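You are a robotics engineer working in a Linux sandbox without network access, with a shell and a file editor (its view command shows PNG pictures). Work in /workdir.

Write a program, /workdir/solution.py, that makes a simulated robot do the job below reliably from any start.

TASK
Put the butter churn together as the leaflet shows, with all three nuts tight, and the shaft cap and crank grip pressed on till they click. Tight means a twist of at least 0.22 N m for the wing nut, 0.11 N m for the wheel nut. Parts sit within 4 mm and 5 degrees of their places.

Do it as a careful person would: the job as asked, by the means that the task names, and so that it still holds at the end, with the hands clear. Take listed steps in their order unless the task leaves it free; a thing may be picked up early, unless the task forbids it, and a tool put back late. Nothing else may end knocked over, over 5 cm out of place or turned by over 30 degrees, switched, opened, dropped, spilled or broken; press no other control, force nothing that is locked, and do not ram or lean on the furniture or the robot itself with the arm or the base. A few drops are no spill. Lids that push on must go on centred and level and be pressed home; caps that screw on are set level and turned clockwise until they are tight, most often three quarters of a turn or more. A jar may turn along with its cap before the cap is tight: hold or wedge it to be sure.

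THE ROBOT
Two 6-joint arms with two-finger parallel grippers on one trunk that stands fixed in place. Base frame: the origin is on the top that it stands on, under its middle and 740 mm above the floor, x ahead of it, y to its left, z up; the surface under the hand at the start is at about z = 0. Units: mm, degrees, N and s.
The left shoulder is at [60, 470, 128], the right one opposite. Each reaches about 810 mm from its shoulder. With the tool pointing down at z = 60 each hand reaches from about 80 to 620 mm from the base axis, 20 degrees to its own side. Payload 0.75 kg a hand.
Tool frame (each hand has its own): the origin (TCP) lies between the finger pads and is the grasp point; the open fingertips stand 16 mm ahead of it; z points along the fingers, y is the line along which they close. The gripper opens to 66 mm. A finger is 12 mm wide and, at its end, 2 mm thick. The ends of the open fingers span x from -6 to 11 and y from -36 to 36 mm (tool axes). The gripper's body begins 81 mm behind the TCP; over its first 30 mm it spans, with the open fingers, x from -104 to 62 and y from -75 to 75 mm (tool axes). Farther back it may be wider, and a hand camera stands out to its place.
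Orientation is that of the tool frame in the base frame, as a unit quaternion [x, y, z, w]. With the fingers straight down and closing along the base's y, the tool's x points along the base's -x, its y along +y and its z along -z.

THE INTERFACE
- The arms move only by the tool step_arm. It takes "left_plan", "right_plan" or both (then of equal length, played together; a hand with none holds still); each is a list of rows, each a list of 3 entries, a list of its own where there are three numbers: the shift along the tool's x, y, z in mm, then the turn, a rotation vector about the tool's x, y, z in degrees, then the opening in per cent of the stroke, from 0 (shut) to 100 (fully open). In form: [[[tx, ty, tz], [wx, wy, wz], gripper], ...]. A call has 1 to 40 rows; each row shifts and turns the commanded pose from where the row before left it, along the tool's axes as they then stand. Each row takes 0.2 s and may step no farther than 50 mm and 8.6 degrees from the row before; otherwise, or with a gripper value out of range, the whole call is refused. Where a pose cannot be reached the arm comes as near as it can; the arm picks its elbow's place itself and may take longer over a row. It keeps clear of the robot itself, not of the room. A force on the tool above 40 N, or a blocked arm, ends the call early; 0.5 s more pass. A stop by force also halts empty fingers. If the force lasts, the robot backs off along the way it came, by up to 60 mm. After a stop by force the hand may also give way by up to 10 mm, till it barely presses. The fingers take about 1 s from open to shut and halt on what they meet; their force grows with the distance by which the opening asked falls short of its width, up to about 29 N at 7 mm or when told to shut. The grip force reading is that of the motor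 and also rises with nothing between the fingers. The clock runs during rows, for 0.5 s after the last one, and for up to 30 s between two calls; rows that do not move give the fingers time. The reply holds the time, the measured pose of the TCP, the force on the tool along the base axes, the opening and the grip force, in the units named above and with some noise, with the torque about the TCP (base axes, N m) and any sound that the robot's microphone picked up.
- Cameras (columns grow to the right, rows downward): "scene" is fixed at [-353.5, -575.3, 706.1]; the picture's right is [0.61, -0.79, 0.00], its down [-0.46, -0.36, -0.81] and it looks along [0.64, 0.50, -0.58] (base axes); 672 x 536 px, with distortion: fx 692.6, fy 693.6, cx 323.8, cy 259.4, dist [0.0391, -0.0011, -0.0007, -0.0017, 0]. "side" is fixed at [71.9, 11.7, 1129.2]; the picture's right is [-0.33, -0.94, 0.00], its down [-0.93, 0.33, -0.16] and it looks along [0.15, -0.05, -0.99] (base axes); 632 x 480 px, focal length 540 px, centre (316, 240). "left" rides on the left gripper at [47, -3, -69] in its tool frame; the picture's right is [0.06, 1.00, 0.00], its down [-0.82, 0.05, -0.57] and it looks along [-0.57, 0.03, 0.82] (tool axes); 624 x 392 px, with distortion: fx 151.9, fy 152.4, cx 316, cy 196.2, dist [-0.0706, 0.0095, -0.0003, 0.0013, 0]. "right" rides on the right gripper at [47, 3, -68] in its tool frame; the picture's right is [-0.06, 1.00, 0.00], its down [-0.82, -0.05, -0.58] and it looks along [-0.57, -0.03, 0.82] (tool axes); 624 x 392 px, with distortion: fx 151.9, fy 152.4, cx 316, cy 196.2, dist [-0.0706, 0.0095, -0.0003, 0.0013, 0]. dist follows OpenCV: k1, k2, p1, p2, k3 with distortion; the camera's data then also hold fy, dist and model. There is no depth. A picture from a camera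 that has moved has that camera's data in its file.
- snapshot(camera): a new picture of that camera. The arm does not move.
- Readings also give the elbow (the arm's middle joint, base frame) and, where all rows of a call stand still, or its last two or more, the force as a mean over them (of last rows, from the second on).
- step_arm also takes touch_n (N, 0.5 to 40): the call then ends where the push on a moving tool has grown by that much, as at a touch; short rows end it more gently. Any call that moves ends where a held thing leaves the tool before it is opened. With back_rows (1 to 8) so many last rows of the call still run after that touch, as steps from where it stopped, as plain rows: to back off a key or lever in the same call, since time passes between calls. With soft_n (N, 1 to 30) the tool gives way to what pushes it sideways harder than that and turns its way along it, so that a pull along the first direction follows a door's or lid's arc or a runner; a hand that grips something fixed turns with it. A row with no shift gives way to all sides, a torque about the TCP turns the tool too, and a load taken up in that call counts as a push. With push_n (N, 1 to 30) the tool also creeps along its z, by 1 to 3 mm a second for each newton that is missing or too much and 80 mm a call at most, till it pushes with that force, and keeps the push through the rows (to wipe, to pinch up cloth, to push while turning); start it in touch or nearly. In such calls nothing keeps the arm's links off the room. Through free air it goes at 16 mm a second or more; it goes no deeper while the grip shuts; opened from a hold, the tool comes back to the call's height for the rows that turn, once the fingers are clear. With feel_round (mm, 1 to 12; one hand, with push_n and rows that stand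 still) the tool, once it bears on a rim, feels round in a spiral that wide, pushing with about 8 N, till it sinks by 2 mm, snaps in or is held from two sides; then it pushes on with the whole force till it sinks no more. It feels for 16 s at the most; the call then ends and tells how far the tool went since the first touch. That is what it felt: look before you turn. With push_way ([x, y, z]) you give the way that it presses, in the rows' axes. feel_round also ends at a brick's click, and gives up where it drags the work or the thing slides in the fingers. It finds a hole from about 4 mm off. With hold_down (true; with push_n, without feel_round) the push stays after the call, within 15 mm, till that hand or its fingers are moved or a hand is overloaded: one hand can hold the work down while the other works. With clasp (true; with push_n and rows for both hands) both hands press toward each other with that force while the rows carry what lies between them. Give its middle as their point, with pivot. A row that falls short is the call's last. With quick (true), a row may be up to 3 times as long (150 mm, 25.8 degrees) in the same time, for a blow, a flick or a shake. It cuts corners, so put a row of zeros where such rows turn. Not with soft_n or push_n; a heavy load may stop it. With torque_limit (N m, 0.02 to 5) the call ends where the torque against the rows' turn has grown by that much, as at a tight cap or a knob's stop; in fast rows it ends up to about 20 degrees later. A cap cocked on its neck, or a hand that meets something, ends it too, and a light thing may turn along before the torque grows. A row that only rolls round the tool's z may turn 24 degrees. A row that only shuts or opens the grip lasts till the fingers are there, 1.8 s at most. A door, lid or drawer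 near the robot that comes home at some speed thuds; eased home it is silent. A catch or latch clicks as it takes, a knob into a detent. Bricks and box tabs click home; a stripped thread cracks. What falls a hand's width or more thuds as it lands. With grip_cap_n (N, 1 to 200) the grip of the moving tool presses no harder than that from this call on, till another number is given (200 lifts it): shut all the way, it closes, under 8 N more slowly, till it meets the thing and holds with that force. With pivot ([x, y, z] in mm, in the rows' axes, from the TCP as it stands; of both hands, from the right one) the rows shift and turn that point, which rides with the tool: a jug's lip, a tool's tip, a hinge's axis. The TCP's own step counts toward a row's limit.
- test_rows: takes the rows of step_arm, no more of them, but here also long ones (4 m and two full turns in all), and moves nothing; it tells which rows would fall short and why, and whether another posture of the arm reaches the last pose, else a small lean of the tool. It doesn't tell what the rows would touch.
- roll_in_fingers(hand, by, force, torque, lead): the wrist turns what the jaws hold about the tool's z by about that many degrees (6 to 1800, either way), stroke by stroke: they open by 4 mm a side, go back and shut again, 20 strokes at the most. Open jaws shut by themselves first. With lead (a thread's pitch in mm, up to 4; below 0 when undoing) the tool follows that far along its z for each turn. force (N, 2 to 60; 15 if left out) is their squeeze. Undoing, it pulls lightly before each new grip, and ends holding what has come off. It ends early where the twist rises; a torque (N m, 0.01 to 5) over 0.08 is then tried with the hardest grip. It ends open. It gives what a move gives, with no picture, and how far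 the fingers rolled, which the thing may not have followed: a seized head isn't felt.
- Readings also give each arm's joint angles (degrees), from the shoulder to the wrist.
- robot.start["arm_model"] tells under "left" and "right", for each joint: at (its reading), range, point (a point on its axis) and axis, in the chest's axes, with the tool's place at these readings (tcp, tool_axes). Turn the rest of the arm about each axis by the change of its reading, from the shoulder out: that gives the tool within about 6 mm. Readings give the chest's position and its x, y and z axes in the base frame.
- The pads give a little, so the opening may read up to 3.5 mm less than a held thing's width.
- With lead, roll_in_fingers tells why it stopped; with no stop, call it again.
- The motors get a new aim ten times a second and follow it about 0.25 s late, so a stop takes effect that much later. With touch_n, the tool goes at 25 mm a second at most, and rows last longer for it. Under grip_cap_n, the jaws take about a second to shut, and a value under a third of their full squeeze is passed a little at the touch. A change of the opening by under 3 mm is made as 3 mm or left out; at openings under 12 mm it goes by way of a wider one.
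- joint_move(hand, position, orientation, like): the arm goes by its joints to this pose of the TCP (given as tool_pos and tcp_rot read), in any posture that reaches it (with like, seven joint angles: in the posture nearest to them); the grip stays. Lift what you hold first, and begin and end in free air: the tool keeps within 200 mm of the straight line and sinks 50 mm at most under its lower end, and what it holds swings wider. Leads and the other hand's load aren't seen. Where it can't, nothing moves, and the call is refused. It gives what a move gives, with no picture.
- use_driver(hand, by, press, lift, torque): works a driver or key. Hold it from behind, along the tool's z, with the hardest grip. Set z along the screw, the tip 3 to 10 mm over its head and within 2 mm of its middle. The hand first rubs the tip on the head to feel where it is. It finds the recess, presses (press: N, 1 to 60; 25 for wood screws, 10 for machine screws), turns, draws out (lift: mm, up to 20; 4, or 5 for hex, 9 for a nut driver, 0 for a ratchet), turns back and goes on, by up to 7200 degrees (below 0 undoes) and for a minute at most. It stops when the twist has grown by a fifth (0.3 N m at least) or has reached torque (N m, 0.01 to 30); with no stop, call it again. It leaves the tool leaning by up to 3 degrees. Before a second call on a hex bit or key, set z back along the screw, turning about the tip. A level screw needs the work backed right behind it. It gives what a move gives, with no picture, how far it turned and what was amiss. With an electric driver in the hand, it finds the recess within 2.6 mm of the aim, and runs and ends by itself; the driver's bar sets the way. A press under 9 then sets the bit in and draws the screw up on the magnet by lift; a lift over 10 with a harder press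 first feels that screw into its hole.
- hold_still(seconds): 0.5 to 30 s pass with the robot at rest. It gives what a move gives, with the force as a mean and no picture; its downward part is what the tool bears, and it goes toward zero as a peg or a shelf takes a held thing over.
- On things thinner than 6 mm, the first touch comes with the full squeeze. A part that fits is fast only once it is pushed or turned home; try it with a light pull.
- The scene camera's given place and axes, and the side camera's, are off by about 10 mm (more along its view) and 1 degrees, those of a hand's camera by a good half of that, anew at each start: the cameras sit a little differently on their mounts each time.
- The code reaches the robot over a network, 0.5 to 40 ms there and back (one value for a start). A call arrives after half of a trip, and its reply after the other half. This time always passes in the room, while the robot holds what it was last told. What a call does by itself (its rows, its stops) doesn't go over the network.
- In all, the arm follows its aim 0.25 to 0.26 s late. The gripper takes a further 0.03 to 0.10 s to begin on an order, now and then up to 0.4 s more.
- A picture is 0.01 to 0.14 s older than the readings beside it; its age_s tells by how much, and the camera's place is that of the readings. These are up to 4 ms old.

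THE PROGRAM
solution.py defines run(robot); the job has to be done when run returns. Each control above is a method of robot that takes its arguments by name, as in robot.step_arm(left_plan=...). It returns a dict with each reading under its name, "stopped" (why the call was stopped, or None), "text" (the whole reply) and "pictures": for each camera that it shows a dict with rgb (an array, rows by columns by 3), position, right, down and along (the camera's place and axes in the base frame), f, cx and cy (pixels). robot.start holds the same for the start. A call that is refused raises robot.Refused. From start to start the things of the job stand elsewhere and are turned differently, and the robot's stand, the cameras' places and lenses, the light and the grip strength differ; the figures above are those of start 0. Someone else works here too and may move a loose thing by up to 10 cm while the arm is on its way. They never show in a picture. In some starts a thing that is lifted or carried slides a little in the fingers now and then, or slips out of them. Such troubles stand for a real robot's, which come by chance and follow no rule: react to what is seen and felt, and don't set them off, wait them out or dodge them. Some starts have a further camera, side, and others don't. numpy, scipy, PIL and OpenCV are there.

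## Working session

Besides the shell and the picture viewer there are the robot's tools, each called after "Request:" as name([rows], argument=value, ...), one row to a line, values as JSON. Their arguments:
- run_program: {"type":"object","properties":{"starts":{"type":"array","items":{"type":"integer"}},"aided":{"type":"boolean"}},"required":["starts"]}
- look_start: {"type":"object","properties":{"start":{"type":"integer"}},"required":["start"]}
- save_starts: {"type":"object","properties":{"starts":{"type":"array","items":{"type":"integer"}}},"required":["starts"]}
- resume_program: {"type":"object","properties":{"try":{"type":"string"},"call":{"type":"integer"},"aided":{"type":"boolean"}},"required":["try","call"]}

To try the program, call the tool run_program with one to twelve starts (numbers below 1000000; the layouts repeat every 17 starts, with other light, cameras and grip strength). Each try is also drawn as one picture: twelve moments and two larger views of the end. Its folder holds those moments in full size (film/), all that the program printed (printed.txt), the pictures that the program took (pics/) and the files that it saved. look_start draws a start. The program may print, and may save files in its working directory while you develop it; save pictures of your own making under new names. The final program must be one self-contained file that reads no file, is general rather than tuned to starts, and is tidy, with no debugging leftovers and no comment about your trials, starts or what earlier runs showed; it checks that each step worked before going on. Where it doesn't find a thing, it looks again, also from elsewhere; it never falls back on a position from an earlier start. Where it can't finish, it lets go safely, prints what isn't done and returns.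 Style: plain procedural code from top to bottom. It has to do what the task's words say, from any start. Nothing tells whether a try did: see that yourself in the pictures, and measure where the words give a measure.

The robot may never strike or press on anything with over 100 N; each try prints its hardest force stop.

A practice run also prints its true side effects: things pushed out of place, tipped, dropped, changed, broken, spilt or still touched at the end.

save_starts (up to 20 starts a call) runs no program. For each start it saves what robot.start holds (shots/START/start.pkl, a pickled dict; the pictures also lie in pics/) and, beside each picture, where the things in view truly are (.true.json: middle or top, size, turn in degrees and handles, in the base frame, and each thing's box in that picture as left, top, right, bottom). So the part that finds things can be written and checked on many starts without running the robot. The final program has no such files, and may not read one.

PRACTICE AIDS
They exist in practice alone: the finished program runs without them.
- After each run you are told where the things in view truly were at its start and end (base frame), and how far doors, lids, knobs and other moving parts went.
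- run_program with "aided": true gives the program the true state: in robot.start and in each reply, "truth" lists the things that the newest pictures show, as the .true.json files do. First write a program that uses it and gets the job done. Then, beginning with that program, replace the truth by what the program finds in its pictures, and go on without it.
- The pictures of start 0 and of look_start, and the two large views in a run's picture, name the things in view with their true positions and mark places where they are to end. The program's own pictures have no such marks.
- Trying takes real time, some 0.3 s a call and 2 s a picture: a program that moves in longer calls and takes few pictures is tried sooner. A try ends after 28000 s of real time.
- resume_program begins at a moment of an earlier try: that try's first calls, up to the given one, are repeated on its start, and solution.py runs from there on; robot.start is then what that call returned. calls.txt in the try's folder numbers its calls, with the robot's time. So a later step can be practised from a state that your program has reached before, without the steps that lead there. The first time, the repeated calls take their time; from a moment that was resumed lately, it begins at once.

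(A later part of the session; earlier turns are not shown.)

```bash
cd /workdir; cat src/e_fit.py src/f_hands.py
```

```text
# ---------------------------------------------------------------- fitting shapes to the edges in pictures

RAY_STEPS = np.r_[0.8, 1.6, 2.5, 4:30:2, 30:130:5]
ON_TABLE = np.array([1, 1, 0, 0, 0, 1.0])


def edge_maps(view):
    """The products of the picture's colour slopes, in units of its noise."""
    if not hasattr(view, "slopes"):
        image = blur(np.sqrt(view.rgb.astype(np.float32) + 3), 0.8)
        grey = image.mean(2, keepdims=True)
        image = grey + 1.6 * (image - grey)
        du, dv = cv2.Scharr(image, cv2.CV_32F, 1, 0), cv2.Scharr(image, cv2.CV_32F, 0, 1)
        slopes = np.dstack([(du * du).sum(2), (du * dv).sum(2), (dv * dv).sum(2)])
        noise = np.percentile(slopes[..., 0] + slopes[..., 2], 35)
        view.slopes = slopes / np.float32(max(noise, 3.0))
    return view.slopes


def unseen(view, points, solids):
    """Which points are off the picture, or behind the fingers or some solids (shape, place, axes)."""
    pixels = project(view, points)
    hidden = (pixels < 3).any(1) | (pixels > np.array(view.rgb.shape[1::-1]) - 4).any(1)
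    way = view.eye - points
    length = norm(way)[:, None]
    marks = (points[:, None] + (way / length)[:, None] * np.minimum(RAY_STEPS, length)[..., None]).reshape(-1, 3)
    for shape, p, axes in solids:
        hidden |= inside(shape, (marks - p) @ axes).reshape(len(points), -1).any(1)
    x, y, z = np.moveaxis((view.eye - (way / length)[:, None] * np.minimum(np.arange(16, 110, 3), length)[..., None] - view.p) @ view.axes, 2, 0)
    back, out = 16 - z, abs(y) - view.opening / 2
    return hidden | ((back > -1.5) & (abs(x) < 7.5 + 0.3 * back) & (out > -0.7) & (out < 4.5 + 0.27 * back)).any(1)


def seen_edges(view, shape, p, axes, others=()):
    """Points and directions, in the part's axes, of the edges that this view should show."""
    eye = (view.eye - p) @ axes
    points, ways = [shape.edges[:, :3]], [shape.edges[:, 3:]]
    middle, radius, slope = shape.flanks[:, :3], shape.flanks[:, 3], shape.flanks[:, 4]
    to_eye = eye - middle
    cosine = (radius + slope * to_eye[:, 2]) / np.maximum(norm(to_eye[:, :2]), 1e-6)
    shows = abs(cosine) < 0.9
    for side in (1, -1):
        a = np.arctan2(to_eye[shows, 1], to_eye[shows, 0]) + side * np.arccos(cosine[shows])
        out = np.c_[np.cos(a), np.sin(a), 0 * a]
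        points.append(middle[shows] + out * radius[shows, None])
        ways.append(UP + out * slope[shows, None])
    points, ways = np.vstack(points), np.vstack(ways)
    solids = [(shape, p, axes)] + [(part.shape, part.p, part.axes) for part in others]
    shown = ~unseen(view, points @ axes.T + p, solids)
    return points[shown], ways[shown]


def edge_tracks(views, shape, p, axes, others, pivot, basis):
    """For each view: pixels and normals of the edges, and how the pixels move with the part's six freedoms."""
    tracks = []
    for view in views:
        points, ways = seen_edges(view, shape, p, axes, others)
        points, ways = points @ axes.T + p, ways @ axes.T
        pixels = project(view, points)
        tangent = project(view, points + 0.1 * ways) - pixels
        scale = 0.1 * view.matrix[0, 0] / norm(points - view.eye)
        long = norm(tangent) > 0.3 * scale
        points, pixels, tangent = points[long], pixels[long], tangent[long] / norm(tangent[long])[:, None]
        shifts = [0.1 * b for b in basis.T] + [np.cross(0.1 * DEG * b, points - pivot) for b in basis.T]
        motion = np.stack([project(view, points + s) - pixels for s in shifts], 2) / 0.1
        if len(points):
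            tracks.append((edge_maps(view), pixels, tangent[:, ::-1] * [1, -1], motion))
    return tracks


def across_edges(slopes, pixels, normals):
    """Squared slope across and along the edges, at pixels (..., edge, 2)."""
    s = sample(slopes, pixels)
    u, v = normals.T
    across = s[..., 0] * u * u + 2 * s[..., 1] * u * v + s[..., 2] * v * v
    return np.maximum(across, 0), np.maximum(s[..., 0] + s[..., 2] - across, 0)


def edge_support(tracks, steps):
    """How well the pictures bear out the edges, from 0 to about 1, after each of these steps."""
    total, count = 0, 0
    for slopes, pixels, normals, motion in tracks:
        some = np.s_[::max(len(pixels) * len(steps) // 400000, 1)]
        shifted = pixels[some] + np.einsum("nuk,hk->hnu", motion[some], steps)
        across, along = across_edges(slopes, shifted, normals[some])
        support = (across - along) / (across + along + 6) * (0.6 + 0.4 * across / (across + 150))
        total, count = total + support.mean(1) * len(pixels), count + len(pixels)
    return total / max(count, 1) + np.zeros(len(steps))


def edge_misfits(tracks, reach):
    """Distance to the picture's edge along each normal, its weight, and how it changes with the six freedoms."""
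    offsets = np.arange(-reach - 1, reach + 1.1, 0.5)
    misfits, weights, changes = [], [], []
    for slopes, pixels, normals, motion in tracks:
        across, along = across_edges(slopes, pixels + offsets[:, None, None] * normals, normals)
        strength = np.sqrt(across)
        peaks = (strength[2:-2] >= strength[1:-3]) & (strength[2:-2] > strength[3:-1]) & (across[2:-2] > along[2:-2])
        merit = peaks * np.sqrt(strength[2:-2]) * np.exp(-0.5 * (offsets[2:-2, None] / (0.6 * reach)) ** 2)
        best, each = merit.argmax(0) + 2, np.arange(len(pixels))
        three = [strength[best + d, each] for d in (-2, 0, 2)]
        misfits.append(offsets[best] + np.clip(peak_offset(three), -0.5, 0.5))
        weights.append((merit.max(0) > 0) * three[1] ** 2 / (three[1] ** 2 + 12))
        changes.append(np.einsum("nu,nuk->nk", normals, motion))
    return np.concatenate(misfits), np.concatenate(weights), np.vstack(changes)


def fit(views, shape, p, axes, spread, others=(), pivot=None, basis=np.eye(3), search=True):
    """Fits a shape to the views, starting from a pose that is known to within spread (3 mm, 3 degrees along basis).

    Gives place, axes and the edges' support."""
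    spread, total = np.array(spread, float), np.zeros(6)
    pivot = p if pivot is None else pivot
    free = spread > 0
    dice = np.random.default_rng(0)
    for stage in ((1.0, 0.25) if search else ()) + (None,) * 5:
        tracks = edge_tracks(views, shape, p, axes, others, pivot, basis)
        if sum(len(track[1]) for track in tracks) < 12:
            return p, axes, 0.0
        if stage:
            steps = dice.uniform(-1.5, 1.5, (1500, 6)) * spread * stage
            for shrink in (0.25, 0.1, 0):
                merit = edge_support(tracks, steps) - 0.01 * (((total + steps)[:, free] / spread[free]) ** 2).sum(1)
                best = steps[np.argsort(-merit)[:10]]
                steps = np.vstack([best, np.repeat(best, 30, 0) + dice.normal(0, shrink * stage, (300, 6)) * spread])
            step = best[0]
        else:
            misfit, weight, change = edge_misfits(tracks, 2)
            step = np.zeros(6)
            for _ in range(3):
                w = weight / (1 + ((misfit - change @ step) / 0.5) ** 2) / 1.5 ** 2
                a = change[:, free]
                step[free] = np.linalg.solve(a.T @ (a * w[:, None]) + np.diag(spread[free] ** -2),
                                             a.T @ (w * misfit) - total[free] / spread[free] ** 2)
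        total += step
        turn = rot(basis @ step[3:])
        p, axes, pivot = pivot + turn @ (p - pivot) + basis @ step[:3], turn @ axes, pivot + basis @ step[:3]
    return p, axes, float(edge_support(tracks, step[None])[0])


# ---------------------------------------------------------------- fine moves

SWINGING = np.array([1, 0, 0, 1, 0, 1], bool)


def jacobian(q):
    """Shift (mm) and turn (degrees) of the tool for each degree of each joint."""
    p, axes, _ = forward(q)
    moves = [forward(q + 0.01 * unit) for unit in np.eye(6)]
    return np.array([np.r_[p1 - p, rot_vector(axes1 @ axes.T)] for p1, axes1, _ in moves]).T / 0.01


def settle(arm, p, axes, tolerance=0.5, point=np.zeros(3), back=10 * UP, tries=6):
    """Comes to a pose again and again along the same way, till a point of the tool is in place within tolerance.

    Each joint then rests on the same side of its friction, and stays there when the tool goes on along that way."""
    goal = joints_for(arm, p, axes)
    retreat = np.where(SWINGING, 0, joints_for(arm, p + back, axes) - goal)
    swing = np.where(SWINGING, 0.9, 0)
    if norm(goal - arm.settled[0]) > 25:
        arm.settled = goal, -sag(goal) - SLACK * np.sign(retreat + swing)
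    lead = arm.settled[1]
    for _ in range(tries):
        aim = goal + lead
        drive(arm, [aim + retreat + swing, aim + retreat + swing, aim + retreat, aim + retreat / 2, aim], 6)
        lead = lead + 0.8 * (goal - arm.q)
        miss = arm.p + arm.axes @ point - p - axes @ point
        along = miss @ back / norm(back)
        if norm(miss) ** 2 - along ** 2 < tolerance ** 2 and abs(along) < 1 + 2 * tolerance:
            break
    arm.settled = goal, lead
    arm.aim_slack = np.where(SWINGING, arm.q - arm.aim, 0)
    return miss


def shift(arm, by, turn=(0, 0, 0), about=None, step=4.0, still=0, **options):
    """Moves the aim by so much, leaving its lead on the arm as it is; the turn is in base axes, about a point."""
    about = arm.p if about is None else about
    count = int(max(norm(by) / 12, norm(turn) / 7)) + 1
    aims = []
    for t in np.linspace(0, 1, count + 1)[1:]:
        swung = rot(t * np.array(turn, float))
        aims.append(arm.aim - arm.q + joints_for(arm, about + t * np.array(by) + swung @ (arm.p - about), swung @ arm.axes))
    return drive(arm, aims, step, still, **options)


def move_to(arm, p, axes=None, step=20.0):
    """Goes along a straight line."""
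    return follow(arm, line_of(arm, arm.p, arm.axes, p, arm.axes if axes is None else axes), step)


def strain(arm, force, at):
    """How far the joints' aims must lead for the tool to push with a force at a point."""
    return jacobian(arm.q).T @ np.r_[force * 1e-3, np.cross(at - arm.p, force) * 1e-3 * DEG] / DEG / STIFFNESS


# ---------------------------------------------------------------- looking closely

def view_poses(arm, target, toward, distance):
    """Tool poses from which the camera sees the target from that direction, the handiest first."""
    eye, poses = target + distance * toward, []
    out = bearing(target - arm.shoulder)
    for yaw in range(-150, 151, 30):
        for pitch in (0, 20, 40, 60):
            axes = facing(out + yaw, 0)
            axes = rot_z(out) @ rot_y(-pitch) @ rot_z(-out) @ axes
            x, y, z = -toward @ axes @ arm.mount_axes
            p = eye - axes @ (arm.mount + arm.errors[14:17])
            if z > 0.6 and -0.8 < y / z < -0.1 and p[2] > 40 and within_reach(arm, p, axes, 590):
                q = joints_for(arm, p, axes)
                poses.append((abs(q - arm.q) @ [1, 1, 1, 0.5, 0.5, 0.3] + 150 * (1 - z) + 0.3 * abs(q[3]), p, axes))
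    return [pose[1:] for pose in sorted(poses, key=lambda pose: pose[0])]


def look_from(arm, target, azimuths, elevations, distances):
    """A picture of the target from the first of these places that the arm can get to, or None."""
    balls, load = obstacles(arm), load_balls(arm)
    for distance in distances:
        for azimuth in azimuths:
            for elevation in elevations:
                toward = polar(np.cos(elevation * DEG), azimuth, np.sin(elevation * DEG))
                for p, axes in view_poses(arm, target, toward, distance)[:5]:
                    q = joints_for(arm, p, axes)
                    path = clearance(arm, q, balls, load=load) > 16 and route(arm, arm.q, q)
                    if path and not follow(arm, path, 45):
                        return look(arm)
    return None


def park(arm):
    travel(arm, at_height(arm.shoulder + polar(250, 0), 260), facing(0))
```

```bash
cd /workdir; cat src/g_handle.py src/h_seat.py
```

```text
# ---------------------------------------------------------------- taking parts and setting them down

# How each upright part is taken: radius and height of the point between the pads, the lowest level for the
# fingertips, the width there, and the bearings of the closing line.
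ALL_ROUND = range(0, 180, 15)
GRIPS = {
    "jar": (50.5, 97, 82, 3, range(0, 360, 15)),
    "shaft": (0, 124, 110, 7, ALL_ROUND),
    "paddle": (27, 23, 15, 6, range(0, 360, 90)),
    "seal": (49.2, 12, 3, 11.6, range(0, 360, 15)),
    "lid": (0, 21, 16, 24, ALL_ROUND),
    "wing nut": (0, 7, 2.5, 15.6, [90]),
    "cork": (0, 19, 13, 26, ALL_ROUND),
    "pinion": (0, 6, 2.5, 26.5, [0]),
    "cap": (0, 8, 3, 16, ALL_ROUND),
    "spacer": (0, 7, 2.5, 19, ALL_ROUND),
    "wheel": (0, 15, 11.5, 22, ALL_ROUND),
    "wheel nut": (0, 16, 10, 22.6, np.arange(22.5, 180, 45)),
    "grip": (0, 39, 28, 20.6, ALL_ROUND),
}
# For a part on its side: the height along its axis at which it is taken, and the width there.
LYING_GRIPS = {"wing nut": (15.5, 36), "grip": (38, 20.6)}


def upright(part):
    return part.axes[2, 2] > 0.9


def grasps(part, pitches, rolls=(0,)):
    """The ways to take a part: pose of the tool, the point between the pads and the part's width there."""
    if upright(part):
        radius, height, floor, width, bearings = GRIPS[part.name]
        own = bearing(part.axes[:, 0])
        spots = [(part.p + part.axes @ polar(radius, b, height), own + b + 90 * (part.name == "paddle")) for b in bearings]
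        floor += part.p[2]
    else:
        height, width = LYING_GRIPS[part.name]
        spots, floor = [(part.p + height * part.axes[:, 2], bearing(part.axes[:, 2]) + 90)], 1.5
    for point, closing in spots:
        for yaw in (closing + 90, closing - 90):
            for pitch in pitches:
                for roll in rolls:
                    axes = facing(yaw, pitch) @ rot_x(roll)
                    tip = floor + 6 * abs(axes[2, 0]) + (width / 2 + 2) * abs(axes[2, 1])
                    beyond = max((point[2] - tip) / -axes[2, 2], 2.5)
                    p = point + (beyond - 16) * axes[:, 2]
                    yield Record(p=p, axes=axes, point=point, width=width, opening=width + 16, pitch=pitch, roll=roll,
                                 rise=max(part.p[2] + (part.shape.balls @ np.r_[part.axes[2], 1]).max() - tip, 0) + 16,
                                 in_hand=(part.p - p) @ axes, in_hand_axes=axes.T @ part.axes)


def strain_of_pose(arm, p, axes, rise, opening, balls, margin):
    """How awkward it is to come down to a pose from above; None if it cannot be done."""
    if not (within_reach(arm, p, axes, 598) and within_reach(arm, p + rise * UP, axes, 598)):
        return None
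    q = joints_for(arm, p, axes)
    gap = min(clearance(arm, q, balls, opening), clearance(arm, joints_for(arm, p + rise * UP, axes), balls, opening))
    if gap < margin:
        return None
    stretch = norm(p - WRIST * axes[:, 2] - arm.shoulder)
    return 0.05 * abs(q[5]) + 0.1 * abs(q[3]) + 0.5 * max(stretch - 575, 0) + 1.5 * max(14 - gap, 0)


def pegs(part):
    """The balls of a part's axle or pin, which the hand must keep off."""
    balls = part.shape.balls
    return balls[(part.name in ("lid", "wheel")) & (balls[:, 2] > 15) & (norm(balls[:, :2]) > 20)]


def ranked_grasps(arm, part, pitches, rolls=(0,)):
    balls, ranked = np.vstack([things(but=part), moved(pegs(part), part.p, part.axes)]), []
    for grasp in grasps(part, pitches, rolls):
        cost = strain_of_pose(arm, grasp.p, grasp.axes, grasp.rise, grasp.opening, balls, 3)
        if cost is not None:
            grasp.cost = cost + 0.6 * abs(abs(grasp.pitch) - min(np.abs(pitches))) + 2 * abs(grasp.roll)
            ranked.append(grasp)
    return sorted(ranked, key=lambda grasp: grasp.cost)


def holding_pose(hold, p, axes):
    """The tool's pose that puts a held part at this pose."""
    tool = axes @ hold.in_hand_axes.T
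    return p - tool @ hold.in_hand, tool


def neighbours(part, within=130):
    return [other for other in world.parts if other is not part and other.found and norm((other.p - part.p)[:2]) < within]


def refit(part, views, spread=3.0, search=True):
    """Fits a part that rests on the table to some views; gives the support."""
    yaw = 2 * spread if part.shape.period or not upright(part) else 0
    pivot = part.p + part.axes[:, 2] * (part.shape.height - 10) / 2
    part.p, part.axes, support = fit(views, part.shape, part.p, part.axes, [spread, spread, 0, 0, 0, yaw], neighbours(part),
                                     pivot, search=search)
    return support


def carry_along(arm):
    """Updates the held part's pose from the tool's."""
    part = arm.held
    part.p, part.axes = arm.p + arm.axes @ part.in_hand, arm.axes @ part.in_hand_axes


def take(arm, part, grasp):
    """Takes a part from the table with the grasp, as it lies now, and lifts it a little."""
    set_fingers(arm, grasp.opening)
    p, axes = holding_pose(grasp, part.p, part.axes)
    travel(arm, p + (grasp.rise + 10) * UP, axes)
    views = [look(arm)]
    refit(part, views)
    p, axes = holding_pose(grasp, part.p, part.axes)
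    settle(arm, p + grasp.rise * UP, axes, 0.9, tries=3)
    shift(arm, p - arm.p, step=8)
    if abs(p[2] - arm.p[2]) > 1.2:
        shift(arm, (p[2] - arm.p[2]) * UP)
    note('at grasp', (arm.p - p) @ axes)
    part.support = refit(part, views + [look(arm)], 1.5)
    set_fingers(arm, 0)
    note('opening', arm.opening, world.reply[arm.name + '_grip_force'])
    arm.held = part
    part.in_hand, part.in_hand_axes = (part.p - arm.p) @ arm.axes, arm.axes.T @ part.axes
    part.pinch = (grasp.point - grasp.p) @ grasp.axes
    part.in_hand[1] = grasp.in_hand[1]
    move_to(arm, arm.p + 30 * UP, step=8)
    measure_hold(arm, look(arm))


def measure_hold(arm, view, spread=(1.5, 1.5, 0.3, 1.5, 2, 3)):
    part = arm.held
    p, axes = view.p + view.axes @ part.in_hand, view.axes @ part.in_hand_axes
    spread = np.array(spread) * [1, 1, 1, 1, 1, part.shape.period > 0 or part.name in ("jar", "seal")]
    pinch = view.p + view.axes @ part.pinch
    fits = [fit([view], part.shape, p, axes, spread, (), pinch, view.axes)]
    if fits[0][2] < 0.85 * part.support:
        fits.append(fit([view], part.shape, p, axes, spread * [2, 1, 10, 2, 4, 4], (), pinch, view.axes))
    p, axes, support = fits[-1] if fits[-1][2] > fits[0][2] + 0.04 else fits[0]
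    part.in_hand, part.in_hand_axes = (p - view.p) @ view.axes, view.axes.T @ axes
    carry_along(arm)
    return support


def relax(arm):
    """Takes the strain out of the arm where it stands."""
    drive(arm, [arm.q - sag(arm.q)], 4)


def let_go(arm, opening, rise):
    carry_along(arm)
    relax(arm)
    set_fingers(arm, opening)
    arm.held = None
    move_to(arm, arm.p + rise * UP, step=10)


def footprint(part):
    return moved(part.shape.balls, part.p, part.axes) * [1, 1, 0, 1]


def room_at(spots, but, keep_off):
    """The distance from each spot of the table to the nearest thing."""
    balls = np.vstack([footprint(part) for part in world.parts if part.found and part is not but] + list(keep_off)
                      + [TRUNK[TRUNK[:, 2] < 120] + [0, 0, 0, 25], world.leaflet_balls + [0, 0, 0, 25]])
    return np.array([(norm(balls[:, :2] - spot[:2]) - balls[:, 3]).min() for spot in spots])


def set_down_poses(part, grasp, spot):
    """Poses of a held part on the table at a spot: upright, if it stands or is held so that it can be stood up."""
    axes = part.axes
    if not upright(part) and abs(grasp.pitch) > 35 and grasp.axes[:, 2] @ at_height(axes[:, 2], 0) < 0:
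        way = np.cross(axes[:, 2], UP)
        axes = rot(way / norm(way) * min(np.arccos(axes[2, 2]) / DEG, abs(grasp.pitch) + 46)) @ axes
        spot = spot + 7.6 * norm(axes[:2, 2]) * UP
    else:
        spot = spot + part.p[2] * UP
    return [(spot, rot_z(yaw) @ axes) for yaw in range(0, 360, 20)]


def plan_shifting(part, suits, keep_off=()):
    """An arm, a grasp and a free spot to which a part can be brought so that it suits there."""
    spots = MAP[::8, ::8].reshape(-1, 3).astype(float)
    reaches = np.array([norm((spots - arm.shoulder)[:, :2]) for arm in world.arms])
    spots = spots[(reaches.min(0) > 240) & (reaches.min(0) < 540) & (sample(world.table, map_pixels(spots)) > 0.99)]
    spare = room_at(spots, part, keep_off) - (part.shape.radius if upright(part) else part.shape.height - 10)
    order = np.argsort(0.15 * norm(spots - part.p) - np.minimum(spare, 55))
    spots = [spot for spot in spots[order][spare[order] > 14] if suits(spot, None)]
    pitches = (0, 15, -15, 30, -30) if upright(part) else (0, 20, -20, 39, -39)
    choices = [(grasp.cost, n, arm, grasp) for arm in world.arms
               for n, grasp in enumerate(ranked_grasps(arm, part, pitches, (0, 7, -7)))]
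    choices.sort(key=lambda c: (not upright(set_down_part(part, *set_down_poses(part, c[3], spots[0])[0])), c[0]))
    balls, tried = things(but=part), {}
    for _, _, arm, grasp in choices:
        kind = arm.name, grasp.pitch, grasp.roll, round(grasp.in_hand_axes[0, 2])
        tried[kind] = tried.get(kind, 0) + 1
        if tried[kind] > 2:
            continue
        for spot in [spot for spot in spots if norm((spot - arm.shoulder)[:2]) < 585 + 3 * abs(grasp.pitch)][:25]:
            poses = [(strain_of_pose(arm, *holding_pose(grasp, p, axes), grasp.rise + 10, grasp.opening, balls, 4), n, p, axes)
                     for n, (p, axes) in enumerate(set_down_poses(part, grasp, spot))]
            for _, _, p, axes in sorted(pose for pose in poses if pose[0] is not None)[:4]:
                if suits(spot, set_down_part(part, p, axes)):
                    return arm, grasp, p, axes
    return None


def set_down_part(part, p, axes):
    """The part as it will rest once it is let go at this pose."""
    if axes[2, 2] > 0.9:
        p, axes = at_height(p, 0), rot_z(bearing(axes[:, 0]))
    return Record(**{**vars(part), "p": p, "axes": axes, "stands_for": part})


def shift_part(part, arm, grasp, p, axes):
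    take(arm, part, grasp)
    tool = holding_pose(grasp, p, axes)[1]
    tool_p = p - tool @ part.in_hand
    travel(arm, tool_p + 24 * UP, tool)
    settle(arm, tool_p + 14 * UP, tool, 2, tries=1)
    shift(arm, (tool_p[2] - arm.p[2] - 2) * UP)
    note('set down', arm.p - tool_p, arm.force)
    let_go(arm, grasp.opening, grasp.rise + 10)
    rest = set_down_part(part, p, axes)
    part.p, part.axes = at_height(part.p, rest.p[2]), rest.axes
    return refit(part, [look(arm)], 4)


def pull_base(arm, base, length):
    """Draws the base toward the arm's shoulder by its nearer stud."""
    stud = min((base.p + base.axes @ [side * STUD, 0, 85] for side in (1, -1)), key=lambda p: norm(p - arm.shoulder))
    out = bearing(stud - arm.shoulder)
    pitch = next(a for a in range(0, 40, 5) if within_reach(arm, stud + 90 * UP, facing(out, a), 592))
    axes = facing(out, pitch)
    set_fingers(arm, 30)
    travel(arm, stud + 100 * UP, axes)
    settle(arm, stud + 90 * UP, axes, 1.5, tries=2)
    move_to(arm, stud)
    set_fingers(arm, 0)
    start = arm.p
    for _ in range(12):
        left = length - norm((arm.p - start)[:2])
        if left < 6:
            break
        shift(arm, polar(-min(left, 25), out) + (start[2] - arm.p[2]) * UP, step=5)
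        note('pull', arm.p - start, arm.force, arm.aim - arm.q, truth('base'))
    relax(arm)
    set_fingers(arm, 30)
    base.p = base.p + at_height(arm.p - start, 0)
    move_to(arm, arm.p + 95 * UP)


# ---------------------------------------------------------------- putting a part in its place

def named(name):
    return next(part for part in world.parts if part.name == name)


def seat_poses(part, yaw):
    """The turns at which a part fits, when it fits at this yaw."""
    period = part.shape.period or 15
    return [rot_z(yaw + k * period) for k in range(int(360 / period))]


def plan_fitting(arm, part, p, yaw, rise, pitches=(0,)):
    """A grasp, and the part's axes in its place, that suit both ends of the way."""
    balls, best = things(but=part), None
    for grasp in ranked_grasps(arm, part, pitches):
        if best and best[0] < grasp.cost + 2:
            break
        if part.name == "paddle" and grasp.in_hand[0] < 0:
            continue
        for axes in seat_poses(part, yaw):
            cost = strain_of_pose(arm, *holding_pose(grasp, p, axes), rise, grasp.opening, balls, 0.5)
            if cost is not None and (best is None or cost + grasp.cost < best[0]):
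                best = cost + grasp.cost, grasp, axes
    return best and (best[0], arm, *best[1:])


def gauge(view, parts):
    """Shifts a view's camera so that parts of known pose line up in it."""
    tracks = [track for part in parts for track in edge_tracks([view], part.shape, part.p, part.axes,
                                                               neighbours(part), part.p, np.eye(3))]
    total = np.zeros(3)
    if tracks:
        for reach in (3, 2, 2):
            moved_tracks = [(s, pixels + motion[:, :, :3] @ total, n, motion) for s, pixels, n, motion in tracks]
            misfit, weight, change = edge_misfits(moved_tracks, reach)
            a, step = change[:, :3], np.zeros(3)
            for _ in range(3):
                w = weight / (1 + ((misfit - a @ step) / 0.6) ** 2) / 1.5 ** 2
                step = np.linalg.solve(a.T @ (a * w[:, None]) + np.diag([0.5, 0.5, 8.0]), a.T @ (w * misfit) - total * [0.5, 0.5, 8.0])
            total += step
    return total


def put_on(arm, part, p, axes, entry, hosts, depth=None, tolerance=0.5):
    """Lowers the held part onto its place; entry is how far above the place it first meets something."""
    hover = (entry + 5) * UP
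    travel(arm, *holding_pose(part, p + hover + 10 * UP, axes))
    for attempt in range(4):
        tool_p, tool = holding_pose(part, p + hover, axes)
        settle(arm, tool_p, tool, 1.5, part.in_hand, tries=2)
        view = look(arm)
        measure_hold(arm, view)
        slip = gauge(view, hosts)
        tool_p, tool = holding_pose(part, p + at_height(slip, 0) + hover, axes)
        miss = settle(arm, tool_p, tool, tolerance, part.in_hand)
        carry_along(arm)
        note('gauge', slip, 'miss', miss, 'part', part.p - p, truth(part.name))
        shift(arm, (p[2] + max(entry - 7, -3) - part.p[2]) * UP)
        carry_along(arm)
        note('entered', part.p - p, entry, arm.force)
        if part.p[2] - p[2] < max(entry - 3, 1.5):
            break
        move_to(arm, arm.p + 12 * UP)
    else:
        raise Trouble("the %s does not go on" % part.name)
    shift(arm, (p[2] + (depth or -3) - part.p[2]) * UP, step=6)
    carry_along(arm)
    note('down', part.p - p, arm.force, truth(part.name))


def inspect(arm, part, at, spread, distance, elevations=(35, 50), count=3, pivot=None):
    """Looks at a point of a part from several sides and fits it."""
    target = part.p + part.axes @ at
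    home = bearing(arm.shoulder - target)
    views = [look_from(arm, target, home + side + np.array([0, 20, -20]), elevations, [distance, 1.3 * distance])
             for side in ((-45, 45), (-70, 0, 70))[count - 2]]
    views = [view for view in views if view]
    part.p, part.axes, support = fit(views, part.shape, part.p, part.axes, spread, neighbours(part), pivot)
    return views, support


def fetch(part, p, yaw, rise, pitches):
    """Takes the part with the hand that can best put it at its place; brings it within reach first where need be."""
    for _ in range(3):
        plans = [plan for arm in world.arms for plan in [upright(part) and plan_fitting(arm, part, p, yaw, rise, pitches)] if plan]
        if plans:
            _, arm, grasp, axes = min(plans, key=lambda plan: plan[0])
            note('fetch', part.name, arm.name, grasp.pitch)
            make_way(arm)
            take(arm, part, grasp)
            return arm, grasp, axes
        worker = min(world.arms, key=lambda arm: norm(arm.shoulder - p))

        def suits(spot, rest):
            if rest is None:
                return norm((spot - worker.shoulder)[:2]) < 560
            return not upright(rest) or plan_fitting(worker, rest, p, yaw, rise)

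        plan = plan_shifting(part, suits)
        if not plan:
            break
        note('shift', part.name, plan[0].name, plan[1].pitch, plan[1].roll, plan[2])
        make_way(plan[0])
        shift_part(part, *plan)
    raise Trouble("the %s cannot be taken" % part.name)


def make_way(arm):
    for other in world.arms:
        if other is not arm and norm(other.p - other.shoulder - polar(250, 0, 130)) > 40:
            park(other)
```

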